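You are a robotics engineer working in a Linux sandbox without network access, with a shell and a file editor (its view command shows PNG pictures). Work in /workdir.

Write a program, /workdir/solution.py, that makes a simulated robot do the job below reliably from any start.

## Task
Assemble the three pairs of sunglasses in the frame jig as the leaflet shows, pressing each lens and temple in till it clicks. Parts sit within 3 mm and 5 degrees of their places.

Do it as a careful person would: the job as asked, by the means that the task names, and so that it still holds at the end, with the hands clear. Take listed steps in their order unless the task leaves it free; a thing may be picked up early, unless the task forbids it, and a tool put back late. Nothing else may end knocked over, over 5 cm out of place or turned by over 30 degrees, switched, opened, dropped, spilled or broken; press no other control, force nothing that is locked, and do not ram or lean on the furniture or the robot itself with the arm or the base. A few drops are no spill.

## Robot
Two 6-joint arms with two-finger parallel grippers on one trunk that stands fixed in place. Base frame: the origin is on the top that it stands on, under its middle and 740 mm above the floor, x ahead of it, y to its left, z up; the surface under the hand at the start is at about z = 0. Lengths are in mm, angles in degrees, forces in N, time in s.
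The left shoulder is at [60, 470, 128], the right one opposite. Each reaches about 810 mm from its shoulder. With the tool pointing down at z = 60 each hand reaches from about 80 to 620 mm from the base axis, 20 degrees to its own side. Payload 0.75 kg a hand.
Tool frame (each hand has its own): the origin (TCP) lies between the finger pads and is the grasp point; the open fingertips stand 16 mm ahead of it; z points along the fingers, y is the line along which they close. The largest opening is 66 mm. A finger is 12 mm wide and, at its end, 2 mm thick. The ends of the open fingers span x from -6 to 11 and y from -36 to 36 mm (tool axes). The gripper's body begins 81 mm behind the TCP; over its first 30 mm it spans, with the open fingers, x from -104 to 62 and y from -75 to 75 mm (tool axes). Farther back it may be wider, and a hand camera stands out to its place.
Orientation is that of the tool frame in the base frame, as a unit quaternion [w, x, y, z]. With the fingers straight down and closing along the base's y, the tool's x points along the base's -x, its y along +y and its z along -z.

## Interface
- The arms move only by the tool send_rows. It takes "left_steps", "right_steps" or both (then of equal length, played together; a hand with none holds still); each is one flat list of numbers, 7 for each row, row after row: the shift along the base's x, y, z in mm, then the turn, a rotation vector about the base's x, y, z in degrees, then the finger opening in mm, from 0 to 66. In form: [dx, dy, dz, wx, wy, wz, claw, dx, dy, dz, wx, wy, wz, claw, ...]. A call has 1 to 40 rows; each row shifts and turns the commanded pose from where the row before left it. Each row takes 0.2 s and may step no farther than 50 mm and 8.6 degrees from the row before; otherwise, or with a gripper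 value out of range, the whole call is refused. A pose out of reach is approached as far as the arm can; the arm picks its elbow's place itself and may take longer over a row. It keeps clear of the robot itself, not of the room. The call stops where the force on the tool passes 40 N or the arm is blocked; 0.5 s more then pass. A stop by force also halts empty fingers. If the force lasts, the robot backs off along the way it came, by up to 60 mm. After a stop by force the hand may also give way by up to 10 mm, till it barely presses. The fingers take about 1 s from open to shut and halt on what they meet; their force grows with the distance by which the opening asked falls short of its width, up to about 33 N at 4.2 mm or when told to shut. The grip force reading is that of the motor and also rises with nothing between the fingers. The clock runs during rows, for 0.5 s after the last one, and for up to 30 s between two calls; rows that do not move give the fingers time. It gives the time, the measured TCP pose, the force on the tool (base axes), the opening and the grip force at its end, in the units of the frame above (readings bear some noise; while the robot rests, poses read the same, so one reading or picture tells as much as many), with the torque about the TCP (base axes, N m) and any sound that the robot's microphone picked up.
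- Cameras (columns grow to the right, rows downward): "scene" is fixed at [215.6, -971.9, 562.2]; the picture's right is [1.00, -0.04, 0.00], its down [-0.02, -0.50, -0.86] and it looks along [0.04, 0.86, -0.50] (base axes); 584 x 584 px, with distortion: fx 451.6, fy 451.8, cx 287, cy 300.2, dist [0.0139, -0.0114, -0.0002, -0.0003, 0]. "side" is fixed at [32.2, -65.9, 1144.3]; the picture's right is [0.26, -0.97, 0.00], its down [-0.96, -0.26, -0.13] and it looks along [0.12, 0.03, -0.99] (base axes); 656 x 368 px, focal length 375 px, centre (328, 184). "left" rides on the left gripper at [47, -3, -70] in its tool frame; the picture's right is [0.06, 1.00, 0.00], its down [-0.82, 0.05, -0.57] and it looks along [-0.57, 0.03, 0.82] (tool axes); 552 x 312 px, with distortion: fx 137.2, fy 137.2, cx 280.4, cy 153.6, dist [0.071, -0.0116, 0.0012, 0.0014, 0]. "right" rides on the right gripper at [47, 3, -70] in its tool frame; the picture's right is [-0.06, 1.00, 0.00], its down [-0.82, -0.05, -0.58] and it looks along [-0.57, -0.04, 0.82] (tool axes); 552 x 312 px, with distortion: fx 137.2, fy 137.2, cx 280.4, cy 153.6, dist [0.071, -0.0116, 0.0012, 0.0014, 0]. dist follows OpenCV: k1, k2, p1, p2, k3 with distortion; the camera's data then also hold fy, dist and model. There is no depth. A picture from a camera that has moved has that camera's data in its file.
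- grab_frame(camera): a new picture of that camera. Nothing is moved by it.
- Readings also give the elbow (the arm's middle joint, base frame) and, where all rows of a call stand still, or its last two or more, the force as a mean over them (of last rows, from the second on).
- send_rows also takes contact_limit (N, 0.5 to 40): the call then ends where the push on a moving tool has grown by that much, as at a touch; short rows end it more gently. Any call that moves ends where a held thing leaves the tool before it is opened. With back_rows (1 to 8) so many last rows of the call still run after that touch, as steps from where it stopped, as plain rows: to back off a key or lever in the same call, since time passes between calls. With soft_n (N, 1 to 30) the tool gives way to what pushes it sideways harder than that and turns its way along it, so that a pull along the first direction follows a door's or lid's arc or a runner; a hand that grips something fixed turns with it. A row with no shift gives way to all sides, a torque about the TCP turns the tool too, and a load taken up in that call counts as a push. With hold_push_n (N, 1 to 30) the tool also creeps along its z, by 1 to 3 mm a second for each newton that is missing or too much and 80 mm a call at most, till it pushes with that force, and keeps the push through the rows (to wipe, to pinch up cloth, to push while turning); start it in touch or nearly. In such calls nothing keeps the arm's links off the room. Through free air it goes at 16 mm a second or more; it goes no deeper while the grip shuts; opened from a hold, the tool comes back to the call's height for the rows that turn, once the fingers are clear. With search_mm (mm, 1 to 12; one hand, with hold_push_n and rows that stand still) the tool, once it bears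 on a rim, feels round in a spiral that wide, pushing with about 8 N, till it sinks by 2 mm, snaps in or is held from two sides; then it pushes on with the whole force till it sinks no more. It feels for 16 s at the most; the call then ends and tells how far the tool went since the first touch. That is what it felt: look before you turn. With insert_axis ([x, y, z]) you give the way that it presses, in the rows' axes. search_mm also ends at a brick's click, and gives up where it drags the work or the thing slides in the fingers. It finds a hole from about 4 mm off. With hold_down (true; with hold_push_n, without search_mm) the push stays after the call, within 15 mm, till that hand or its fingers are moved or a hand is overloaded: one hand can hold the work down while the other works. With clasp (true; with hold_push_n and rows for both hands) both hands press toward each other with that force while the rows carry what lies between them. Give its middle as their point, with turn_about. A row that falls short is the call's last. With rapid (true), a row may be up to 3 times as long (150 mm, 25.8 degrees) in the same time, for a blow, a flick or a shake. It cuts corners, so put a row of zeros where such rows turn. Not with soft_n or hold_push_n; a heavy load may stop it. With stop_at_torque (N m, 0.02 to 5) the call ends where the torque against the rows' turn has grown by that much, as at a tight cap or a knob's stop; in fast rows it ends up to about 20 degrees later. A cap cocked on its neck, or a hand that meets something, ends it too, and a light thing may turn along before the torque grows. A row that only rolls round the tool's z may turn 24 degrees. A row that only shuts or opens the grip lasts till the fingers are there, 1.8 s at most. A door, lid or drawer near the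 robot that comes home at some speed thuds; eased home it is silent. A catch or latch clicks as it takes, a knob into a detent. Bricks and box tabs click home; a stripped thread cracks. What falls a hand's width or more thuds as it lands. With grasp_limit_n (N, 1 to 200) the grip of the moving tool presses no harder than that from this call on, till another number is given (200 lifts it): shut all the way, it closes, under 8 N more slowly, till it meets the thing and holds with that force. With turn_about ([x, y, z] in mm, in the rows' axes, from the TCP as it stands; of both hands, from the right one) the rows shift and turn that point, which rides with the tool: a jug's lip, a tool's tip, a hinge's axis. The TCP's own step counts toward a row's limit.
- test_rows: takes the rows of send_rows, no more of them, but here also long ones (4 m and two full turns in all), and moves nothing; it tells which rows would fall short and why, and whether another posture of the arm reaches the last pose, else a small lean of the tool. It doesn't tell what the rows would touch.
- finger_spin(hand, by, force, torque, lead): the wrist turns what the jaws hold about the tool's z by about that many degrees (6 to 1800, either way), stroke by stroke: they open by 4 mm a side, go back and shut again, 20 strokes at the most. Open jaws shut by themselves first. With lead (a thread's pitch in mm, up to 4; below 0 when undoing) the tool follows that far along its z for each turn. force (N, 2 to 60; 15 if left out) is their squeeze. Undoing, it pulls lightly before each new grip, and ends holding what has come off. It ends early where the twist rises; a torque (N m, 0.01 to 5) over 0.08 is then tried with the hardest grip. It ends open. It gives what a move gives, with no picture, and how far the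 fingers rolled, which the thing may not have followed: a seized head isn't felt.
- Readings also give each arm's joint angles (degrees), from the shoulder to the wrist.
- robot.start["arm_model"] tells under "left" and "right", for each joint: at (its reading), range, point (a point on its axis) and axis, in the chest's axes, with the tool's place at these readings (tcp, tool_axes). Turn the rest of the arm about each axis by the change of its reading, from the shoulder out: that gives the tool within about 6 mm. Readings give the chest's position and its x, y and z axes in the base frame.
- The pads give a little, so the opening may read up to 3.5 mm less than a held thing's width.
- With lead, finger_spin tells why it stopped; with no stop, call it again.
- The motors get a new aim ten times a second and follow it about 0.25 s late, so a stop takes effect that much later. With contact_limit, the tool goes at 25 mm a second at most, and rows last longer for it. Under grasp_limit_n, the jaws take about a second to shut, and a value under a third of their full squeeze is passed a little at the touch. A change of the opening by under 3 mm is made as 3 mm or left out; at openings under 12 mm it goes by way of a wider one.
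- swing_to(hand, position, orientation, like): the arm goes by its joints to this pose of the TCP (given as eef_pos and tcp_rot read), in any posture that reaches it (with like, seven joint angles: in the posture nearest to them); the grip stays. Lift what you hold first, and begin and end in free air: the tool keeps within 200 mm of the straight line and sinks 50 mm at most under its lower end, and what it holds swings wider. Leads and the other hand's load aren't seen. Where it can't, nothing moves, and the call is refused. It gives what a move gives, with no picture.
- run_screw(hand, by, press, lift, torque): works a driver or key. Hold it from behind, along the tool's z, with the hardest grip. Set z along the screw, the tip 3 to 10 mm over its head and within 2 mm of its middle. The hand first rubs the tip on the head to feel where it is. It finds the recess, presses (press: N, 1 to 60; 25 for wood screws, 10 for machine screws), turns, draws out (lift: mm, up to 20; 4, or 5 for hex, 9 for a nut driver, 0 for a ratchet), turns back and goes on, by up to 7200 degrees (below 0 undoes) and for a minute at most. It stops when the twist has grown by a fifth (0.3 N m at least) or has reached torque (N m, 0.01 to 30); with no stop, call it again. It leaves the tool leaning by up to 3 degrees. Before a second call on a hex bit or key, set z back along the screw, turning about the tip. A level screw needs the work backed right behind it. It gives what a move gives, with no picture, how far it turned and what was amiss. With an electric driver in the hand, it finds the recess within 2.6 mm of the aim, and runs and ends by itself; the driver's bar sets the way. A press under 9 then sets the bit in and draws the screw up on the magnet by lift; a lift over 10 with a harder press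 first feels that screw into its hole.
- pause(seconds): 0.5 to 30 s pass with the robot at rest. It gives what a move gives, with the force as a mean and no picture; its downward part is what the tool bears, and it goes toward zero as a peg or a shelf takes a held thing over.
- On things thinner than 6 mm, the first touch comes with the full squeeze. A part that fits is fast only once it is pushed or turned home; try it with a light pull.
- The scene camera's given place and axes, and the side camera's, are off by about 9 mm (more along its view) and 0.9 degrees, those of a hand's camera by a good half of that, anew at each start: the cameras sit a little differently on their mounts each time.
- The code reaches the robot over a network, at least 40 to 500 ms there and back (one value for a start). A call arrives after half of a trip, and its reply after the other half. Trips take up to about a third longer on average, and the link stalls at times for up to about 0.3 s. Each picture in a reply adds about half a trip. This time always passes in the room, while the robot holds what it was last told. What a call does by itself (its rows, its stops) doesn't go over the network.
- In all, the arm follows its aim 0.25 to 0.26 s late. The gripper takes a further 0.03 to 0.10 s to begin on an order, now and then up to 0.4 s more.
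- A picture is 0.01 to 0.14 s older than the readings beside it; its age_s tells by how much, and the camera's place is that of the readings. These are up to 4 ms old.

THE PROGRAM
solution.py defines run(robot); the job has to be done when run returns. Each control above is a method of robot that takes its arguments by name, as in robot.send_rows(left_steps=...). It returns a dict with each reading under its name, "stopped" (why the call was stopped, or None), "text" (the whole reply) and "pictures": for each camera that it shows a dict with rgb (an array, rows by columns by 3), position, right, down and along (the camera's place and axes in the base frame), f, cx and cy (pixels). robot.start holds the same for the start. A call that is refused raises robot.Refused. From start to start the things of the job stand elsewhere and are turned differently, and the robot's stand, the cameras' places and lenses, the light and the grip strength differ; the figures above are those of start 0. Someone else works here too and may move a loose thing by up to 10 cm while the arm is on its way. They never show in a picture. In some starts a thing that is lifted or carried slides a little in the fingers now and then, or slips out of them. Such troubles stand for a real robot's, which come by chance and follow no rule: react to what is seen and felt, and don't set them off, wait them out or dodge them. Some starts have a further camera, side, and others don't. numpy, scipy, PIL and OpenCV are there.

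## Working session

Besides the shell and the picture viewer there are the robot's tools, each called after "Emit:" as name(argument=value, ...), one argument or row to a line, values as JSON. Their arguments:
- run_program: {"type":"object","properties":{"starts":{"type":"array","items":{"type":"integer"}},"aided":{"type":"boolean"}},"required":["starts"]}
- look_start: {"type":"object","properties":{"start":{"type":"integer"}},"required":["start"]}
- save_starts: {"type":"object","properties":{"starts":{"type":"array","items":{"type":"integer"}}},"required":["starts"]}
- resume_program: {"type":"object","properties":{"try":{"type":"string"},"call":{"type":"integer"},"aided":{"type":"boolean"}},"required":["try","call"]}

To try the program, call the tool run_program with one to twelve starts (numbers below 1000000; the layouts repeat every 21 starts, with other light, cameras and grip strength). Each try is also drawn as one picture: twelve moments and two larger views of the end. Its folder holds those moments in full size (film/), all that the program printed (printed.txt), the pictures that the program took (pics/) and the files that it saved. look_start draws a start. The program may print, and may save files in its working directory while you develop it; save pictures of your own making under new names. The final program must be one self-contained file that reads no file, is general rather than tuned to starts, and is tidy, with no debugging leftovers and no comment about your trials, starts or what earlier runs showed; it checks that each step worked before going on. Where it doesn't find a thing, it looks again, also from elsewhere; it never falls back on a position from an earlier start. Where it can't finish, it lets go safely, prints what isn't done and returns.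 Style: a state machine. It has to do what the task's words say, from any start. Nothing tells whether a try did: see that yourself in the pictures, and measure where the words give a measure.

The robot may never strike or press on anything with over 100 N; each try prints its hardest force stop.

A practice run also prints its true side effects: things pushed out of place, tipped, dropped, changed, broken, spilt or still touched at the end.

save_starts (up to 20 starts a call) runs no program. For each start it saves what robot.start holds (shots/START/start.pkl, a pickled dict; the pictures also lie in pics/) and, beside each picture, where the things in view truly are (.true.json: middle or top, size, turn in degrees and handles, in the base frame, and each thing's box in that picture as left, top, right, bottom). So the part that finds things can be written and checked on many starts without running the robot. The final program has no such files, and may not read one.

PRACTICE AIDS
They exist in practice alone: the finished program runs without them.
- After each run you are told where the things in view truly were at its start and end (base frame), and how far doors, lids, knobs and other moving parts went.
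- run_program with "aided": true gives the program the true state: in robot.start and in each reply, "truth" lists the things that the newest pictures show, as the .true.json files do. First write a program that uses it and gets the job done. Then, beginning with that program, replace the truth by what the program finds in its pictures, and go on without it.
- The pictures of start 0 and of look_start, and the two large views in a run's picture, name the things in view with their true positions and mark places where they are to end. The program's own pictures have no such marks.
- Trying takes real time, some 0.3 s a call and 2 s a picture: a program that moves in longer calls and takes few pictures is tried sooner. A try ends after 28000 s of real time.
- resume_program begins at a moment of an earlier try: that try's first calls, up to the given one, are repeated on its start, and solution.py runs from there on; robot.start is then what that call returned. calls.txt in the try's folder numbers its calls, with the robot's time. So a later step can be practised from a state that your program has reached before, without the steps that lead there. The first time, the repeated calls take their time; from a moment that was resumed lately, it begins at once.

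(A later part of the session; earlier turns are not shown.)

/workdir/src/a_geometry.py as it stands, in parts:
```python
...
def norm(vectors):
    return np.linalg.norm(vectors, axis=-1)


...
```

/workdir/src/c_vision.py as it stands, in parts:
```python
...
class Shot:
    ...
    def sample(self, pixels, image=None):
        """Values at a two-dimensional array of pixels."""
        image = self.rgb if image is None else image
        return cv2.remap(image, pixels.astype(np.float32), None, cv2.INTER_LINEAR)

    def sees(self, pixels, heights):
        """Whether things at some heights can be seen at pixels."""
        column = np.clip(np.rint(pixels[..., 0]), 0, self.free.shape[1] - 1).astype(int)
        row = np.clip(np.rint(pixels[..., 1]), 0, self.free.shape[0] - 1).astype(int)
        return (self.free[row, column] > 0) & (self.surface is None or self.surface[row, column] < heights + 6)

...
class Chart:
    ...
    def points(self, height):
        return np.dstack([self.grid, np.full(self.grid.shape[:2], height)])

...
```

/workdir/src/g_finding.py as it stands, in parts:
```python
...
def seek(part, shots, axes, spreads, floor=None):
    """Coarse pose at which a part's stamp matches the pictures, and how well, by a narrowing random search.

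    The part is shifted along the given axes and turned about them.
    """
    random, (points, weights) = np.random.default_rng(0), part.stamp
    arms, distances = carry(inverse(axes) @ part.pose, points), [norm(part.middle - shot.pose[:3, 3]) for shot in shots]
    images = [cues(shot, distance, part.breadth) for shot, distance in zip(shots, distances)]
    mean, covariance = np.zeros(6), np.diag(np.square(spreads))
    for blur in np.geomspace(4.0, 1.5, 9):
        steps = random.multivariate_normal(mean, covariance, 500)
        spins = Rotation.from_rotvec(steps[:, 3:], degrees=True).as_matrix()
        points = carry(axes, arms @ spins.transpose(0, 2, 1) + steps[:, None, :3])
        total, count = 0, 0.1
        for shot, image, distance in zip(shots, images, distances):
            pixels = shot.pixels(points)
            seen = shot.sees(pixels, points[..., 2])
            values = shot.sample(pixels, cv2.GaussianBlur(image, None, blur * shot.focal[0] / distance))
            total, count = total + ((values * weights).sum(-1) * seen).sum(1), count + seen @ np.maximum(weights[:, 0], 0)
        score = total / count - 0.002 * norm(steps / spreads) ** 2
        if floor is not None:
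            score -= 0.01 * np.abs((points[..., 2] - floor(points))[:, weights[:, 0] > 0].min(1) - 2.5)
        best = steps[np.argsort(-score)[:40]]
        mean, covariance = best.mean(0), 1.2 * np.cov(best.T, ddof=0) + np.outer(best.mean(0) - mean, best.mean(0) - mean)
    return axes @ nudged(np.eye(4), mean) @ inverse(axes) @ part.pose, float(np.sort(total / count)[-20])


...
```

```bash
cd /workdir && cat harness.py p_common.py p_exp.py p_ins.py p10.py
```

```text
"""dev only: logging wrapper; exec'd after the sources"""
import pickle,time,os,builtins,traceback
np.set_printoptions(precision=2,suppress=True,linewidth=200)
cv2.setNumThreads(1)
LOG=[]; _dev=open('dev.txt','w',buffering=1); _spy=[None]
def print(*a,**k): builtins.print(f'[{_spy[0].n if _spy[0] else 0}]',*[round(float(x),2) if isinstance(x,float) else x for x in a],**k,file=_dev)
class Spy:
    def __init__(s,robot,n=0): s.r=robot; s.start=robot.start; s.Refused=robot.Refused; s.n=n; s.truth=robot.start.get('truth'); s.t=robot.start.get('t',0); _spy[0]=s
    def __getattr__(s,k):
        f=getattr(s.r,k)
        def g(**kw):
            r=f(**kw); s.n+=1; s.t=r.get('t',s.t)
            if r.get('truth'): s.truth=r['truth']
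            if k!='grab_frame': LOG.append(dict(kind=k,n=s.n,kw=kw,r={a:b for a,b in r.items() if a!='pictures'}))
            extra=[l for l in r.get('text','').split('\n') if l and not l.startswith(('t:','left_','right_','chest','stops so far','left joints','right joints'))]
            if k!='grab_frame' and (r.get('stopped') or extra): print(f'   >> t={s.t}','|'.join(extra)[:170])
            return r
        return g
_look=Arm.look
def pack(s):
    d=dict(s.__dict__); d['rgb']=d['rgb'].astype(np.uint8); return d
def look(self,*a,**k):
    shot=_look(self,*a,**k); shot.n=self.robot.n
    pickle.dump(dict(side=self.side,shot=pack(shot),truth=self.robot.truth),open(f'shot_{shot.n}.pkl','wb')); return shot
Arm.look=look
def dump():
    pickle.dump(LOG,open('log.pkl','wb')); print('cpu',time.process_time(),'t',_spy[0].t)
def snapshot(robot,obj,name='snap'):
    pickle.dump(dict(n=robot.n,obj=to_plain(obj)),open(f'{name}_{robot.n}.pkl','wb'))
def to_plain(o,memo=None):
    memo={} if memo is None else memo
    if id(o) in memo: return memo[id(o)]
    if isinstance(o,Spy): return '<robot>'
    if isinstance(o,np.ndarray) and o.ndim==3 and o.shape[2]==3 and o.shape[1]>500: return {'<rgb>':o.astype(np.uint8)}
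    if type(o).__name__ in globals() and hasattr(o,'__dict__') and not callable(o):
        d=memo[id(o)]={'<class>':type(o).__name__}
        for k,v in o.__dict__.items(): d[k]=to_plain({a:b for a,b in v.items() if a!='pictures'} if k=='reply' else v,memo)
        return d
    if isinstance(o,list): return [to_plain(v,memo) for v in o]
    if isinstance(o,tuple): return tuple(to_plain(v,memo) for v in o)
    if isinstance(o,dict): return {k:to_plain(v,memo) for k,v in o.items()}
    return o
def from_plain(o,robot,memo=None):
    memo={} if memo is None else memo
    if id(o) in memo: return memo[id(o)]
    if isinstance(o,str) and o=='<robot>': return robot
    if isinstance(o,dict) and '<rgb>' in o: return np.float32(o['<rgb>'])
    if isinstance(o,dict) and '<class>' in o:
        c=globals()[o['<class>']]; x=memo[id(o)]=c.__new__(c)
        for k,v in o.items():
            if k!='<class>': setattr(x,k,from_plain(v,robot,memo))
        return x
    if isinstance(o,list): return [from_plain(v,robot,memo) for v in o]
    if isinstance(o,tuple): return tuple(from_plain(v,robot,memo) for v in o)
    if isinstance(o,dict): return {k:from_plain(v,robot,memo) for k,v in o.items()}
    return o
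def restore(robot,path):
    d=pickle.load(open('/workdir/runs/'+path,'rb')); robot.n=d['n']; room=from_plain(d['obj'],robot)
    for a in room.arms:
        if a.friction.state.ndim==2: a.friction=Friction()
    room.arms[0].other,room.arms[1].other=room.arms[::-1]
    for p in room.parts: p.set_side(p.side)
    return room
def start_up(robot):
    L,R=Arm(robot,'left'),Arm(robot,'right'); room=Room([L,R])
    for a in (R,L):
        a.anchor()
        if a.pose[2,3]<200: a.travel([room.lifted(a,a.q,200-a.pose[2,3])])
    room.park(R); calibrate(room,L); shots=survey(room,L); room.park(L); R.mount=L.mount; calibrate(room,R); shots+=survey(room,R)
    room.fixtures.update(find_fixtures(shots)); P=spot_parts(shots,room.relief())
    room.parts=[p for p in P if p.kind=='front'][:3]+sorted([p for p in P if p.kind=='temple'],key=lambda p:-p.score)[:6]
    for p in room.parts:
        r,g,b=np.median(p.tints,0); p.colour='black' if r<1.06*g else 'red' if r>1.62*g else 'brown'; print(p,p.pose[:3,3],p.score)
    return room,L,R
def other(room,arm): return room.arms[1-room.arms.index(arm)]
def inspect(room,arm,part,count=2,d=130):
    arm.claw=OPEN; room.park(other(room,arm))
    shots=close_ups(room,arm,carry(part.pose,part.spine),d,count)
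    coarse=part.pose if part.kind=='lens' else seek(part,shots,part.pose,np.array([3,3,3,4,4,3.]))[0]
    f=fit_part(part,shots,coarse,information(4,4,4,5,5,5) if part.kind!='lens' else information(4,4,1,.5,.5,4),(3,2,1,.7))
    print('inspect',part,[s.n for s in shots],f.score,f.count,difference(f.pose,part.pose),'->',difference(f.pose,np.eye(4)),np.median(tints(part,shots,f.pose),0)); part.pose=f.pose; return f
def grip_ok(room,arm,pose,grip,opening,skip):
    g=room.gauge(arm,skip); worst=99
    for h in (0,12,30):
        q=arm.joints(raised(pose@grip,h))
        if q is None: return -99
        tips=carry(raised(pose@grip,h+1),finger_skin(opening)); worst=min(worst,g(tips).min(),g(arm.bulk(q)).min()-8)
    return worst
def pick(room,arm,part,grip,opening,touch=False):
    arm.claw=opening; room.go(arm,raised(part.pose@grip,28),[other(room,arm)]); shot=arm.look()
    f=fit_part(part,[shot],part.pose,information(1.5,1.5,.7,1,1,1),(3,2,1,.7)); print('hover',shot.n,f.score,f.count,difference(f.pose,part.pose)); part.pose=f.pose
    goal=part.pose@grip; arm.glide(raised(goal,8)); m=arm.settle(raised(goal,8),tolerance=.8,steps=3)
    arm.glide(goal,4,force=np.array([0,0,-3.]) if touch else None); m0=difference(goal,arm.pose)
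    if not touch: m=arm.settle(goal,tolerance=.5,steps=5)
    print('down',m0,m); arm.set_claw(0,7); arm.load,arm.grip=part,inverse(part.pose)@arm.pose; print('shut',arm.opening,arm.reply[arm.side+'_gripper_force'],difference(arm.grip,grip))
    arm.glide(raised(arm.pose,30),8); in_hand(arm)
def in_hand(arm):
    part=arm.load; shot=arm.look(); was=shot.tool@inverse(arm.grip)
    f=fit_part(part,[shot],was,information(1.5,1.5,1.5,3,3,3),(6,4,2,1,.7)); print('in hand',shot.n,f.score,f.count,arm.opening,difference(inverse(shot.tool)@f.pose,inverse(arm.grip)),'sd',np.sqrt(np.diag(np.linalg.inv(f.certainty+1e-6*np.eye(6)))))
    arm.grip=inverse(f.pose)@shot.tool; return shot
def jig_error(room,arm,shot):
    bare=copy.copy(shot); bare.free=shot.free.copy()
    for p in room.parts:
        bare.free&=1-shot.cover(p.model.pieces,shot.tool@inverse(arm.grip) if p is arm.load else p.pose,2)
    f=fit(lambda T,r:JIG.observe(bare,T,r),np.eye(4),information(1.5,1.5,1.5,.3,.3,.3),(2,1,.7)); print('jig',f.score,f.count,difference(f.pose,np.eye(4))); return f.pose
def place_front(room,arm,part,off=(0,0,0)):
    target=shift(STATIONS[part.colour],0,JIG_TOP)
    room.go(arm,raised(target@arm.grip,30)); shot=in_hand(arm); goal=shift(*off)@jig_error(room,arm,shot)@target@arm.grip; mid=inverse(arm.grip)[:3,3]
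    arm.glide(raised(goal,10)); m=arm.settle(raised(goal,10),mid,.5,6); arm.glide(goal,3,force=np.array([0,0,-4.])); print('front down',m,difference(arm.pose@inverse(arm.grip),target))
    arm.relax(); arm.set_claw(arm.opening+12,4); arm.load=None; part.pose=target; arm.glide(raised(arm.pose,25),8)
def do_front(room,part):
    target=shift(STATIONS[part.colour],0,JIG_TOP); L,R=room.arms
    inspect(room,L if part.pose[1,3]>-30 else R,part); opts=[]
    for arm,eye,yaw,tilt in itertools.product(room.arms,(1,-1),(90,-90),(0,12,24,34,-12)):
        grip=pinch((-.4,eye*EYE_CENTRE,.3),yaw,tilt); skip=[part,other(room,arm)]
        a=grip_ok(room,arm,part.pose,grip,58,skip)
        if a>0: opts.append((min(a,2)+min(grip_ok(room,arm,target,grip,58,skip),1)*3-abs(tilt)/20,a,arm,grip,(eye,yaw,tilt)))
    s,a,arm,grip,tag=max(opts,key=lambda o:o[0]); print('grip',s,a,arm.side,tag)
    room.park(other(room,arm)); pick(room,arm,part,grip,58); place_front(room,arm,part); inspect(room,arm,part)
def lens_part(room,colour,side):
    row={'green':76,'grey':0,'orange':-76}[LENS_COLOURS[colour]]
    p=Part('lens',colour,side,room.fixtures['tray'][0]@shift(row+1,37*side,23.5)); room.parts.append(p); return p
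def press(arm,top=36,step=4):
    base=arm.q+arm.friction.gap(arm.line(raised(arm.pose,-1),6)[1][-1]); P=arm.pose
    for F in range(step,top+1,step):
        aim=base+arm.strain(np.array([0,0,-F*1.])); ok=arm.play(arm.paced([aim,aim]))
        print('  F',F,difference(arm.pose,P),arm.reply[arm.side+'_force'],{k:v for k,v in arm.reply.items() if 'sound' in k or 'hear' in k})
        if 'click' in arm.reply['text'] or not ok: break
    arm.relax()
def do_lens(room,front,side,off,depth,tilt):
    R=room.arms[1]; part=lens_part(room,front.colour,side); inspect(room,R,part,2,120)
    grip=pinch((-1.2,0,depth),90,tilt); pick(room,R,part,grip,46)
    target=front.pose@shift(0,side*EYE_CENTRE,RIM_TOP)
    room.go(R,raised(target@R.grip,30)); shot=R.look(); shot.free&=1-shot.cover(part.model.pieces,shot.tool@inverse(R.grip),3)
    f=fit_part(front,[shot],front.pose,information(1.5,1.5,.7,.3,.3,.5),(3,2,1,.7)); print('front',shot.n,f.score,f.count,difference(f.pose,front.pose))
    target=f.pose@shift(off[0],side*EYE_CENTRE+off[1],RIM_TOP); goal=target@R.grip; mid=inverse(R.grip)[:3,3]; up=1-min(depth,0)
    R.glide(raised(goal,up+4)); m=R.settle(raised(goal,up),mid,.4,12); print('settled',m); R.look()
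    R.glide(raised(goal,-1),2,force=np.array([0,0,-3.])); print('down',difference(R.pose@inverse(R.grip),target)); R.look()
    R.relax(); R.set_claw(R.opening+8,4); R.load=None; R.glide(raised(R.pose,30),8); shot=R.look()
    part.pose=target; R.set_claw(0,5)
    P=pinch(target[:3,3]+[-1,0,2],90,tilt); R.glide(raised(P,4)); R.settle(raised(P,4),tolerance=1,steps=3); R.glide(raised(P,-3),2); print('tip',carry(R.pose,[PAD_MIDDLE,0,FINGERTIP])-target[:3,3]); press(R)
    R.glide(raised(R.pose,30),8); R.set_claw(OPEN,5); R.look(); part.pose=raised(target,-3)
def unpack(d):
    s=Shot.__new__(Shot); s.__dict__.update(d); s.rgb=s.rgb.astype(np.float32); return s
def shot_at(run,n): return unpack(pickle.load(open(f'/workdir/runs/{run}/shot_{n}.pkl','rb'))['shot'])
def socket_pose(front,side): return front.pose@shift(SOCKET_MOUTH[0],side*SOCKET_MOUTH[1],SOCKET_MOUTH[2])
def measure_plug(R,front,side,shots,spread=1.5):
    part=R.load; was=R.pose@inverse(R.grip); fixed=[]; sc=[]
    for s in shots:
        b=copy.copy(s); b.free=s.free&(1-s.cover(part.model.pieces,was,2))
        g=fit_part(front,[b],front.pose,information(1.5,1.5,1.5,.4,.4,.4),(3,2,1,.7)); c=copy.copy(s); c.pose=front.pose@inverse(g.pose)@s.pose; fixed.append(c); sc.append(round(g.score,2))
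    low=Model(part.model.pieces[2:])
    f=fit(lambda T,r:[g for s in fixed for g in low.observe(s,T,r)],was,information(*[spread]*3,*[spread]*2,2*spread),(4,2.5,1.5,1,.7) if spread>1 else (2,1,.7))
    print('plug',[s.n for s in shots],sc,f.score,'at',difference(f.pose,socket_pose(front,side)),'moved',difference(f.pose,was))
    R.grip=inverse(f.pose)@R.pose
def tip_slopes(arm,tip):
    return np.array([difference(arm.place(arm.q+.01*e)@shift(*tip),arm.pose@shift(*tip)) for e in np.eye(6)]).T*100
def align(arm,mouth,height,tol=.25,steps=10):
    tip=inverse(arm.grip)[:3,3]
    for step in range(steps+1):
        J=tip_slopes(arm,tip); miss=difference(mouth,arm.pose@inverse(arm.grip))
        W=np.diag([1,1,.12,.15,.15,.15]); W[:2,2]=-J[:2,1]/J[2,1]
        e=W@miss; e[2]+=W[2,2]*height
        print('   align',e/np.diag(W),norm(e))
        if (norm(e[:2])<tol and norm(e)<2*tol) or step==steps: break
        turns=arm.worthwhile(W@J,e,tol); way,before=np.sign(turns),arm.q
        aim=arm.q+turns+arm.friction.gap(way)
        arm.drive([aim-[0,.45*(way[1] or 1),0,0,0,0],aim,aim]); moved=arm.q-before; print('      ',turns,moved)
        way=np.where(way==0,np.sign(moved)*(np.abs(moved)>.15),way); arm.friction.learn(way,arm.aim-arm.q,.1,.12)
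def peck(arm,mouth,depth=2.5):
    where=lambda:difference(arm.pose@inverse(arm.grip),mouth)
    J=tip_slopes(arm,inverse(arm.grip)[:3,3]); per=1/J[2,1]; e2=np.eye(6)[1]
    q0=arm.q; z0=where()[2]; base=q0+arm.friction.gap(e2)
    for d in np.arange(z0-1,z0+depth+5,1.3):
        aim=base-e2*per*d; arm.drive([aim-e2*.4,aim,aim]); w=where(); print('   peck',round(d-z0,1),w,arm.q-q0,arm.reply['right_force'])
        if w[2]<-depth: return True
    return False
def shove(arm,mouth,top=36):
    base=arm.q+arm.friction.gap(arm.line(raised(arm.pose,-1),6)[1][-1]); z0=(arm.pose@inverse(arm.grip))[2,3]
    for F in range(3,top+1,3):
        aim=base+arm.strain(np.array([0,0,-F*1.])); ok=arm.play(arm.paced([aim,aim,aim]))
        print('  F',F,difference(arm.pose@inverse(arm.grip),mouth),arm.reply[arm.side+'_force'],arm.opening,arm.reply.get('heard'))
        if arm.reply.get('heard') or not ok: break
    arm.relax()
def run(robot):
  robot=Spy(robot)
  try:
    L,R=Arm(robot,'left'),Arm(robot,'right'); room=Room([L,R])
    for a in (R,L):
        a.anchor()
        if a.pose[2,3]<200: a.travel([a.reach(raised(a.pose,200-a.pose[2,3]))])
    room.park(R); calibrate(room,L); shots=survey(room,L); room.park(L); R.mount=L.mount; calibrate(room,R); shots+=survey(room,R)
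    print('survey',[s.n for s in shots],time.process_time())
    room.fixtures.update(find_fixtures(shots)); P=spot_parts(shots,room.relief()); print('cpu',time.process_time())
    P=[p for p in P if p.pose[1,3]>-570]
    for p in P: print('cand',p.kind,p.pose[:3,3],p.score,p.dark,np.median(p.tints,0))
    room.parts=sorted([p for p in P if p.kind=='front'],key=lambda p:-p.score*p.dark)[:3]+sorted([p for p in P if p.kind=='temple'],key=lambda p:-p.score*p.dark)[:6]
    snapshot(robot,room)
    for arm in (R,L):
        for k,p in sorted(enumerate(room.parts),key=lambda kp:kp[1].pose[1,3]):
            if (p.kind=='temple' or p.pose[1,3]<-30)==(arm is R):
                try: print('part',k,[s.n for s in close_ups(room,arm,carry(p.pose,p.spine),115 if p.kind=='temple' else 130,4 if p.kind=='temple' else 2)])
                except Setback as e: print('setback',k,e)
        if arm is R:
            print('tray',[s.n for s in close_ups(room,R,carry(room.fixtures['tray'][0],POSTS+[0,0,24]),170,2)])
        room.park(arm)
    snapshot(robot,room)
  except Exception: print(traceback.format_exc())
  finally: dump()
```

```bash
cd /workdir && cat lib.py t34.py t35.py t33.py
```

```text
import os,glob,pickle,time
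os.environ.setdefault('OMP_NUM_THREADS','1'); os.environ.setdefault('OPENBLAS_NUM_THREADS','1')
_here=os.environ.get('SRC','/workdir/src')
for _f in sorted(glob.glob(_here+'/*.py')): exec(compile(open(_f).read(),_f,'exec'))
np.set_printoptions(precision=2,suppress=True,linewidth=200)
cv2.setNumThreads(1)
def load(run): return pickle.load(open(glob.glob(f'/workdir/runs/{run}/log.pkl')[0],'rb'))
def draw(shot,items,s=3,crop=None,gamma=0.8):
    """items: (pieces,pose) or points"""
    im=cv2.resize((255*(shot.rgb[...,::-1]/255)**gamma).astype(np.uint8),None,fx=s,fy=s,interpolation=cv2.INTER_CUBIC)
    C=[(0,255,255),(255,0,255),(255,255,0),(0,128,255),(255,255,255)]; allp=[]
    for k,it in enumerate(items):
        P=silhouette(shot,it[0],it[1],2.0)[0] if isinstance(it,tuple) else np.reshape(it,(-1,3))
        uv=(shot.pixels(P)+0.5)*s-0.5; allp.append(uv)
        for u in uv:
            if np.abs(u).max()<1e4: cv2.circle(im,(int(u[0]*16),int(u[1]*16)),12,C[k%5],-1,cv2.LINE_AA,4)
    if crop:
        c=np.median(allp[0],0) if crop[0]<0 else None; w,h=abs(crop[0])*s,crop[1]*s
        if c is None: c=(allp[0].min(0)+allp[0].max(0))/2
        im=cv2.getRectSubPix(im,(int(w),int(h)),(float(np.round(c[0])),float(np.round(c[1]))))
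    return im
from util import sheet,plot
def unpack(d):
    s=Shot.__new__(Shot); s.surface=None; s.__dict__.update(d); s.rgb=s.rgb.astype(np.float32); return s
def shots(run):
    out=[]
    for e in load(run):
        if e['kind']=='shot': s=unpack(e['shot']); s.side=e['side']; s.truth=e['truth']; s.n=e['n']; out.append(s)
    return out
def ortho(shot,T,xs,ys,res=.15,gamma=.8,grid=10):
    """view of plane z=0 of frame T; x to the right, y up"""
    X,Y=np.meshgrid(np.arange(*xs,res),np.arange(ys[1],ys[0],-res)); P=carry(T,np.dstack([X,Y,0*X]))
    im=cv2.remap(shot.rgb,shot.pixels(P).astype(np.float32),None,cv2.INTER_CUBIC)
    im=np.ascontiguousarray((255*(np.clip(im[...,::-1],0,255)/255)**gamma).astype(np.uint8))
    if grid:
        for x in np.arange(np.ceil(xs[0]/grid)*grid,xs[1],grid):
            for y in np.arange(np.ceil(ys[0]/grid)*grid,ys[1],grid):
                cv2.circle(im,(int((x-xs[0])/res),int((ys[1]-y)/res)),3 if x==0 or y==0 else 1,(0,255,255),-1)
    return im
def mounts(run): e=load(run)[-1]; return dict(left=e['mounts'][0],right=e['mounts'][1]),e['T']
class Spy: pass
exec(open('/workdir/p_common.py').read().split('def snapshot')[1].join(['def snapshot','']))
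def snap(run,k=-1):
    f=sorted(glob.glob(f'/workdir/runs/{run}/snap_*.pkl'),key=lambda f:int(f.split('_')[-1][:-4]))[k]
    return from_plain(pickle.load(open(f,'rb'))['obj'],None)

def shot_at(run,n):
    d=pickle.load(open(glob.glob(f'/workdir/runs/{run}/shot_{n}.pkl')[0],'rb')); s=unpack(d['shot']); s.side=d['side']; s.truth=d['truth']; return s
def shot_ids(run): return sorted(int(f.split('_')[-1][:-4]) for f in glob.glob(f'/workdir/runs/{run}/shot_*.pkl'))
def label(im,t): return cv2.putText(np.ascontiguousarray(im),str(t),(5,22),0,.7,(0,255,255),2)
def show(ims,cols=2,out='v/a.png'):
    if os.path.exists(out): os.remove(out)
    sheet(ims,out,cols,1,False)
def pic(s,k=1.4,g=.75): return cv2.resize((255*(s.rgb[...,::-1]/255)**g).astype(np.uint8),None,fx=k,fy=k,interpolation=cv2.INTER_CUBIC)
from lib import *
import re,sys,json
def truth(run):
    T={}
    for n in shot_ids(run):
        if n<=64:
            for t in shot_at(run,n).truth: T[t['name']]=t
    return T
def bbox_centre(p):
    C=np.concatenate(p.model.pieces); return carry(p.pose,(C.min(0)+C.max(0))/2)
def survey_shots(run):
    ids=re.search(r'survey \[(.*)\]',open(f'runs/{run}/dev.txt').read())[1]; return [shot_at(run,int(n)) for n in ids.split(',')]
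def runof(k): return k if '_' in k else f'033_start{k}' if int(k)<11 else f'034_start{k}'
def report(k,room,P,T):
    R=room.arms[1]; used=set(); out=[]
    for p in P:
        c=carry(inverse(R.mount),bbox_centre(p)); same=[t for t in T.values() if ('in temple' if p.kind=='temple' else 'sunglass front') in t['name']]
        t=min(same,key=lambda t:norm(t['centre'][:2]-c[:2])); d=norm(t['centre'][:2]-c[:2]); hit=d<25 and t['name'] not in used
        if hit: used.add(t['name'])
        if hit or p.quality>.3: out.append(f"{p.kind[0]}{'+' if hit else '-'}{p.quality:.2f}"+(f"({d:.0f})" if hit and d>14 else '' if hit else f"@{p.pose[0,3]:.0f},{p.pose[1,3]:.0f}"))
    print(k,' '.join(out),'MISSING',[(n[:12],carry(R.mount,t['centre']).round()) for n,t in T.items() if ('in temple' in n or 'sunglass front' in n) and n not in used])
if __name__=='__main__':
  for k in sys.argv[1:]:
    run=runof(k); room=snap(run,0); S=screened(survey_shots(run),room.fixtures); t0=time.process_time()
    P=spot('front',S,room.relief(),count=8); P+=spot('temple',without(S,P[:3]),room.relief()); report(k,room,P,truth(run)); print('   ',round(time.process_time()-t0))
    sure=P[:3]+[p for p in P if p.kind=='temple' and p.quality>.5]
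    if len(sure)<9: P=sure+spot('temple',without(S,sure),room.relief()); report(k,room,P,truth(run))
    pickle.dump([(p.kind,p.pose,p.quality,1,p.tint) for p in P],open(f'/tmp/cand_{k}.pkl','wb'))
from t34 import *
def mosaic(S,xs=(-330,340),ys=(-600,120),res=.7,h=3):
    ch=Chart(xs,ys,res); im=np.dstack([blend(ch,S,h,[s.rgb[...,c].copy() for s in S]) for c in (2,1,0)])
    return np.ascontiguousarray((255*(np.clip(im,0,255)/255)**.75).astype(np.uint8)[::-1,::-1]),lambda P:np.c_[(ys[1]-P[:,1])/res,(xs[1]-P[:,0])/res]
if __name__=='__main__':
  ims=[]
  for k in sys.argv[1:]:
    run=runof(k); im,px=mosaic(survey_shots(run),(-200,280),(-570,-130),res=.95)
    for j,(kind,pose,sc,dk,ti) in enumerate(pickle.load(open(f'/tmp/cand_{k}.pkl','rb'))):
        if kind=='temple':
            u=px(carry(pose,temple_spine(-1)))
            for a in u[::3]: cv2.circle(im,(int(a[0]),int(a[1])),1,(0,255,255) if sc*dk>.38 else (255,0,255),-1)
            cv2.putText(im,f'{sc*dk:.2f}',(int(u[0,0]),int(u[0,1])),0,.4,(255,255,255),1)
    ims.append(label(im,k))
  show(ims,4)
from lib import *
import re,sys
def cases(run):
    room=snap(run,0); txt=open(f'runs/{run}/dev.txt').read(); L,R=room.arms
    for k,ids in re.findall(r'part (\d) \[(.*)\]',txt):
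        p=room.parts[int(k)]
        if p.kind!='temple' or not ids: continue
        S=[shot_at(run,int(n)) for n in ids.split(',')]
        mid=carry(inverse(R.mount),carry(p.pose,p.spine).mean(0))
        T=[t for s in S for t in s.truth if 'temple' in t['name']]
        key=lambda t:t['centre']
        t=min(T,key=lambda t:norm(np.array(key(t))[:2]-mid[:2])+(0 if t['name'].split()[0]==colour(p) else 30))
        yield room,p,S,t,norm(np.array(key(t))[:2]-mid[:2])
def colour(p):
    r,g,b=np.median(p.tints,0); return 'black' if r<1.06*g else 'red' if r>1.62*g else 'brown'
def twin(pose,side):
    """pose of the other-handed temple that lies closest"""
    a,b=carry(pose,temple_spine(side)),temple_spine(-side)
    rot=Rotation.align_vectors(a-a.mean(0),b-b.mean(0))[0].as_matrix(); return frame(rot,a.mean(0)-rot@b.mean(0))
if __name__=='__main__':
  for k in map(int,sys.argv[1:]):
    for room,p,S,t,d in cases(f'033_start{k}'):
        side=1 if 'left' in t['name'] else -1; out={}
        p.set_side(-1); coarse=seek(p,S,p.pose,np.array([3,3,3,4,4,3.]),room.relief())[0]
        f=fit_part(p,S,coarse,information(4,4,4,5,5,5),(3,2,1,.7))
        for s in (-1,1):
            q=Part('temple',None,s); P=f.pose if s==-1 else twin(f.pose,-1)
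            out[s]=fit_part(q,S,P,information(4,4,4,5,5,5),(2,1,.7,.5,.5))
        a,b=out[side],out[-side]; Z=carry(a.pose,temple_spine(side))[:,2]
        print(k,t['name'][:12],colour(p),round(d),len(S),'face',int(np.sign(a.pose[2,1])),'true %.3f other %.3f diff %.3f'%(a.score,b.score,a.score-b.score),a.count,'z',Z[[0,10,20,30,40]],'roll',np.degrees(np.arcsin(a.pose[2,0])).round(1))
```

```bash
cd /workdir && python - <<'E'
s=open('src/g_finding.py').read()
old=s[s.index("        total, count = 0, 0.1\n"):s.index("        if floor is not None:\n            score -=")]
new='''        total, count = 0.2 * np.array([0.3, 0]), 0.2
        for shot, image, distance in zip(shots, images, distances):
            pixels = shot.pixels(points)
            seen = shot.sees(pixels, points[..., 2])[..., None]
            total = total + seen * shot.sample(pixels, cv2.GaussianBlur(image, None, blur * shot.focal[0] / distance))
            count = count + seen
        match = (total / count * weights).sum((1, 2))
        score = match - 0.002 * norm(steps / spreads) ** 2
'''
s=s.replace(old,new).replace("float(np.sort(total / count)[-20])","float(np.sort(match)[-20])")
open('src/g_finding.py','w').write(s)
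E
(python t34.py 0 1 2 3 4 5 6 7 8 9 > /tmp/a.txt &  python t34.py 10 11 12 13 14 15 16 17 19 20 > /tmp/b.txt; wait); cat /tmp/a.txt /tmp/b.txt | grep -v '^    '
```

```text
0 f+0.77 f+0.65 f+0.64 t+1.08 t+1.01 t+0.85 t+0.75 t+0.60 t+0.55 MISSING []
1 f+0.64 f+0.63 f+0.52 t+1.03 t+0.83 t+0.79 t+0.76 t+0.73 t+0.61 MISSING []
2 f+0.71 f+0.68 f+0.64 t+0.97 t+0.92 t+0.89 t+0.85 t+0.85 t+0.73 MISSING []
3 f+0.68 f+0.55 f+0.45 t+0.95 t+0.86 t+0.82 t+0.79 t+0.75 t+0.68 MISSING []
4 f+0.78(16) f+0.57(19) f+0.53(20) t+1.00 t+0.93 t+0.91 t+0.86 t+0.86(15) t+0.73 MISSING []
5 f+0.65 f+0.57 f+0.56 t+0.99 t+0.96 t+0.92 t+0.88 t+0.82 t+0.80 MISSING []
6 f+0.80 f+0.71(15) f+0.45(17) t+1.01 t+0.86 t+0.81 t+0.76 t+0.56 t+0.56(21) t-0.43@162,-232 MISSING []
7 f+0.81 f+0.57 f+0.49 t+0.99 t+0.89 t+0.87 t+0.86 t+0.77 t+0.61 MISSING []
8 f+0.65 f+0.51 f+0.47(14) t+0.86 t+0.83 t+0.66 t+0.65 t+0.56 t+0.48 MISSING []
8 f+0.65 f+0.51 f+0.47(14) t+0.86 t+0.83 t+0.66 t+0.65 t+0.56 t+0.77 t-0.32@130,236 t-0.31@-78,257 t-0.31@-93,-102 MISSING []
9 f+0.84 f+0.59(17) f+0.55(17) t+0.95 t+0.93 t+0.92 t+0.83 t+0.81 t+0.75 t-0.33@148,-270 t-0.32@134,-56 MISSING []
10 f+0.85 f+0.57 f+0.52 t+1.04 t+0.95 t+0.91 t+0.87 t+0.63 t+0.60 MISSING []
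11 f+0.64 f+0.51 f+0.45 t+0.86 t+0.82 t+0.77 t+0.67 t+0.47 t+0.10 MISSING []
11 f+0.64 f+0.51 f+0.45 t+0.86 t+0.82 t+0.77 t+0.67 t+0.47 t+0.42 MISSING []
12 f+0.76 f+0.74 f+0.61 t+0.95 t+0.81 t+0.78 t+0.67 t+0.66 t+0.56 MISSING []
13 f+0.75 f+0.49 f+0.47 t+0.86 t+0.74 t+0.67 t+0.64 t+0.59 t-0.38@148,-443 t-0.32@-109,-399 MISSING [('red left-han', array([  18., -431.,    5.]))]
13 f+0.75 f+0.49 f+0.47 t+0.86 t+0.74 t+0.67 t+0.64 t+0.59 t-0.59@23,-456 t-0.36@69,268 t-0.30@60,274 t+0.17(24) MISSING []
14 f+0.69 f+0.60 f+0.60 t+0.99 t+0.97 t+0.93 t+0.77 t+0.70 t+0.68 t-0.31@-59,255 MISSING []
15 f+0.83 f+0.66 f+0.58 t+0.95 t+0.89 t+0.86 t+0.82 t+0.81 t+0.74 t-0.38@172,-448 t-0.33@-140,292 MISSING []
16 f+0.82 f+0.73 f+0.68 t+1.09 t+1.04 t+0.89 t+0.85 t+0.82 t+0.79 t-0.35@-153,-383 MISSING []
17 f+0.67 f+0.58 f+0.57 t+0.88 t+0.74 t+0.70 t+0.65 t+0.63 t+0.59 MISSING []
19 f+0.89 f+0.61 f+0.58 t+0.98 t+0.86 t+0.83 t+0.80 t+0.67 t+0.66 t-0.58@183,-184 t-0.38@135,-429 t-0.37@-185,274 MISSING []
20 f+0.73 f+0.72 f+0.54 t+1.00 t+0.96 t+0.89 t+0.89 t+0.73 t+0.56 MISSING []
```

```bash
cd /workdir && ls -t p*.py | head -8; ls runs | tail -40 | tr '\n' ' '; cat p9.py; cat p8.py
```

```text
p10.py
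p_common.py
p9.py
p_ins.py
p8.py
p7.py
p_exp.py
p6.py
014_start6 015_start15 016_start15 017_start15 018_start15 019_start15 020_start15 021_start15 022_start15 023_start15 024_start15 025_start15 026_start15 027_start15 028_start15 029_start15 030_start15 031_start15 032_start15 033_start0 033_start1 033_start10 033_start2 033_start3 033_start4 033_start5 033_start6 033_start7 033_start8 033_start9 034_start11 034_start12 034_start13 034_start14 034_start15 034_start16 034_start17 034_start18 034_start19 034_start20 def run(robot):
  robot=Spy(robot)
  try:
    room=restore(robot,'028_start15/snap_322.pkl'); robot.n=325; F={p.colour:p for p in room.parts[:3]}; L,R=room.arms; part=R.load; front=F['black']
    R.note(robot.start); R.claw=20; R.load=None; S=socket_pose(front,1); part.pose=raised(S,-6)
    R.glide(R.pose@shift(0,0,-40),8); R.claw=OPEN; L.travel([L.reach(shift(-40,60,60)@L.pose),home(L)]); room.park(R)
    for arm,yaws in ((L,(0,-20,-50,-90,-125,20)),(R,(0,25,55,90,120,-25))):
        for yaw in yaws:
            for z,d,tilt in ((45,105,62),(135,105,68),(90,150,70),(150,110,25)):
                q=arm.joints(viewpoint(S[:3,3]*[1,1,0]+[-10*(z>100),0,z],d,yaw,tilt))
                if q is None or room.clearance(arm,q,room.gauge(arm))<14: continue
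                try: room.go(arm,q); print(arm.side,yaw,z,d,tilt,arm.look().n)
                except Setback as e: print(e)
        room.park(arm)
    snapshot(robot,room)
  except Exception: print(traceback.format_exc())
  finally: dump()
def temple_pick(room,R,part,h,slant):
    inspect(room,R,part,3,120)
    grip=temple_grip(h,slant,1,2.2); print('grip ok',grip_ok(room,R,part.pose,grip,24,[part,room.arms[0]]))
    pick(room,R,part,grip,24,True)
def socket_pose(front,side): return front.pose@shift(SOCKET_MOUTH[0],side*SOCKET_MOUTH[1],SOCKET_MOUTH[2])
def run(robot):
  robot=Spy(robot)
  try:
    room=restore(robot,'014_start15/snap_163.pkl'); F={p.colour:p for p in room.parts[:3]}; L,R=room.arms
    for p,side in zip(room.parts[3:],(-1,-1,-1,1,1,1)): p.set_side(side)
    part=room.parts[6]; temple_pick(room,R,part,35,30); snapshot(robot,room)
    S=socket_pose(F[part.colour],1)
    room.go(R,raised(S@R.grip,40)); in_hand(R); R.glide(raised(S@R.grip,12)); print(R.settle(raised(S@R.grip,12),inverse(R.grip)[:3,3])); R.look()
    L.claw=OPEN
    for tgt,d,yaw,tilt in ((S[:3,3]+[0,0,60],150,-90,70),(S[:3,3]+[0,0,60],150,-45,70),(S[:3,3]+[0,0,60],150,-15,60),(S[:3,3]+[0,0,10],120,-90,55),(S[:3,3]+[0,0,10],120,-40,55)):
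        q=L.joints(viewpoint(tgt,d,yaw,tilt))
        if q is None: print('no view'); continue
        try: room.go(L,q); L.look()
        except Setback as e: print(e)
    snapshot(robot,room)
  except Exception: print(traceback.format_exc())
  finally: dump()
```

```bash
cd /workdir && cut -c1-190 runs/030_start*/dev.txt | grep -v 'expect\|moved  ' | head -60; cat runs/034_start11/dev.txt | cut -c1-200 | head -20; ls start0/pics v | tr '\n' ' '
```

```text
[0] 027_start15/snap_370.pkl
[371]   F 3 [ 0.85  0.91 -1.17 -0.93  0.77 -0.24] [0.1, -0.1, 7.9] 6.3 None
[372]   F 6 [ 0.74  0.82 -1.16 -0.78  0.85 -0.37] [-1.1, 1.2, 8.9] 6.3 None
[373]   F 9 [ 0.77  0.84 -1.6  -0.84  0.84 -0.54] [0.8, 0.1, 13.7] 6.3 None
[374]   F 12 [ 0.47  0.04 -1.75 -1.08  0.82 -0.58] [0.6, 2.0, 15.2] 6.3 None
[375]   F 15 [ 0.55  0.04 -1.78 -1.18  0.74 -0.7 ] [1.7, 3.7, 19.8] 6.3 None
[376]   F 18 [ 0.98 -0.15 -1.86 -1.16  0.49 -1.09] [2.1, 6.0, 21.9] 6.3 None
[377]   F 21 [ 0.4  -0.72 -2.06 -1.28  0.65 -1.03] [-0.2, 3.6, 24.1] 6.3 None
[378]   F 24 [ 0.53 -1.47 -3.8  -1.59  0.31 -1.27] [0.1, 5.1, 26.5] 6.3 None
[379]    >> t=524.8 None heard: snap
[379]   F 27 [  0.21  -5.   -12.39  -2.49   0.21  -1.23] [3.2, 8.6, 25.4] 6.3 snap
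[385] cpu 0.55 t 528.4
[19] calibrated left 7 1.55 [ 0.   -0.34 -0.15 -2.2   1.66 -0.13] [346.51  15.05   0.67   0.     0.    -0.07] [0.79, 0.86, 0.77, 0.81, 0.76, 0.84, 0.89]
[48] calibrated right 7 1.31 [ 0.   -0.25 -0.05  0.65  1.27 -0.76] [351.75  21.2    0.16   0.     0.    -0.29] [0.7, 0.76, 0.7, 0.7, 0.72, 0.81, 0.85]
[64] survey [21, 23, 25, 27, 29, 31, 50, 52, 54, 56, 58, 60, 62, 64] 6.01
[64] cpu 22.93
[64] cand temple [-259.17 -347.42    0.23] 0.93 0.85 [83.16 86.89 62.57]
[64] cand temple [-217.81  -54.9    -0.17] 0.91 0.82 [75.82 75.13 47.72]
[64] cand front [ 2.25 41.37 11.82] 0.89 0.75 [126.15  74.26  72.72]
[64] cand temple [ -98.13 -500.43    0.44] 0.87 0.72 [145.42  75.99  54.48]
[64] cand temple [ 136.74 -392.35   14.78] 0.77 0.74 [112.62  60.82  45.92]
[64] cand front [-220.65  151.55   -2.64] 0.83 0.63 [36.96 51.43 37.87]
[64] cand temple [ 143.06 -384.81   10.7 ] 0.75 0.6 [57.17 59.71 49.56]
[64] cand front [  8.52 149.8   10.07] 0.72 0.53 [85.72 67.53 52.4 ]
[64] cand temple [  92.57 -391.17    3.77] 0.71 0.39 [41.45 71.39 46.07]
[64] cand temple [  56.23 -413.28   64.3 ] 0.51 0.42 [84.94 87.72 61.84]
[64] cand front [ -23.88 -464.76    5.96] 0.36 0.49 [77.12 88.   61.93]
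[64] cand temple [-47.1  158.27  28.04] 0.41 0.42 [120.3   90.54  96.04]
[64] cand front [ 131.6  -327.48   21.33] 0.42 0.39 [91.92 79.91 57.73]
[64] cand temple [ 203.3  -480.58   33.33] 0.29 0.19 [ 75.75 107.33  82.82]
[64] cand temple [ 97.51 430.83   0.37] 0.3 0.18 [70.   81.22 60.14]
[72] part 5 [66, 68, 70, 72]
start0/pics: 000_left.json 000_left.png 000_right.json 000_right.png 000_scene.json 000_scene.png 000_side.json 000_side.png  v: a.png b.png c1.png jig.png layouts.png s0_left.png s0_right.png s0_scene.png s0_side.png scene_0.png scene_1.png side_0.png side_1.png side_2.png side_3.png side_4.png 
```

```bash
cd /workdir && ls runs/028_start15 runs/030_start15 | grep -v shot_ | tr '\n' ' '; grep -v 'expect\|moved  ' runs/028_start15/dev.txt | cut -c1-170 | head -50; for r in 027 028; do f=$(ls runs/${r}_start15/*.py 2>/dev/null | head -1); [ -n "$f" ] && tail -22 $f; done
```

```text
runs/028_start15: calls.txt dev.txt film film.png log.pkl pics printed.txt snap_322.pkl solution.py  runs/030_start15: calls.txt dev.txt film film.png log.pkl pics printed.txt snap_382.pkl solution.py [0] 027_start15/snap_314.pkl
[315]   F 3 [-0.36 -1.67 -5.03 -0.09  0.35 -0.56] [-0.1, 0.5, 7.1] 6.3 None
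[316]   F 6 [-0.4  -1.86 -5.14 -0.19  0.25 -0.48] [0.7, 2.3, 9.0] 6.3 None
[317]   F 9 [ 0.2  -1.62 -5.1  -0.19  0.23 -0.86] [1.2, 3.0, 12.0] 6.3 None
[318]   F 12 [ 0.07 -2.34 -5.25 -0.46  0.11 -0.83] [1.2, 2.5, 14.4] 6.3 None
[319]    >> t=463.2 None heard: snap
[319]   F 15 [ 0.   -2.5  -6.17 -0.69 -0.08 -1.15] [3.1, 9.6, 17.3] 6.3 snap
[325] cpu 0.53 t 466.2
        print('  F',F,difference(arm.pose@inverse(arm.grip),mouth),arm.reply[arm.side+'_force'],arm.opening,arm.reply.get('heard'))
        if arm.reply.get('heard') or not ok: break
    arm.relax()


def run(robot):
  robot=Spy(robot)
  try:
    room=restore(robot,'018_start15/snap_216.pkl'); F={p.colour:p for p in room.parts[:3]}; L,R=room.arms; part=R.load; front=F['black']
    S=socket_pose(front,1); where=lambda:difference(R.pose@inverse(R.grip),S)
    for off in ((0,0),(0,.6),(0,-.6),(.8,0),(-.8,0),(0,1.1),(0,-1.1),(0,0)):
        print('OFF',off)
        R.glide(raised(S@R.grip,28)); R.glide(raised(S@R.grip,11)); tip=inverse(R.grip)[:3,3]; R.sink(tip,S[:3,3]+[*off,6])
        measure_plug(R,front,1,[R.look(),L.look()]); tip=inverse(R.grip)[:3,3]; R.sink(tip,S[:3,3]+[*off,1.2])
        for k in range(4):
            m=S[:3,3]+[*off,0]-carry(R.pose,tip); m[2]=-1.5
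            if where()[2]<.3: m[:2]=0
            R.inch(tip,m,(1,1,.6),False); print('  in',where(),R.reply['right_force'])
            if where()[2]<-2: break
        R.look(); L.look(); snapshot(robot,room); R.glide(raised(R.pose,8),3)
  except Exception: print(traceback.format_exc())
  finally: dump()
    for F in range(3,top+1,3):
        aim=base+arm.strain(np.array([0,0,-F*1.])); ok=arm.play(arm.paced([aim,aim,aim]))
        print('  F',F,difference(arm.pose@inverse(arm.grip),mouth),arm.reply[arm.side+'_force'],arm.opening,arm.reply.get('heard'))
        if arm.reply.get('heard') or not ok: break
    arm.relax()


import glob
def find_snap(robot,run):
    for f in glob.glob(f'/workdir/runs/{run}/snap_*.pkl'):
        room=from_plain(pickle.load(open(f,'rb'))['obj'],None)
        t=max(a.reply['t'] for a in room.arms)
        if 0<=robot.start['t']-t<3: return f'{run}/'+f.split('/')[-1]
def run(robot):
  robot=Spy(robot)
  try:
    f=find_snap(robot,'027_start15'); print(f)
    room=restore(robot,f); F={p.colour:p for p in room.parts[:3]}; L,R=room.arms; part=R.load; front=F['black']
    S=socket_pose(front,1); shove(R,S,45); R.look(); L.look(); snapshot(robot,room)
    R.set_claw(20,4); R.look(); L.look()
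  except Exception: print(traceback.format_exc())
  finally: dump()
```

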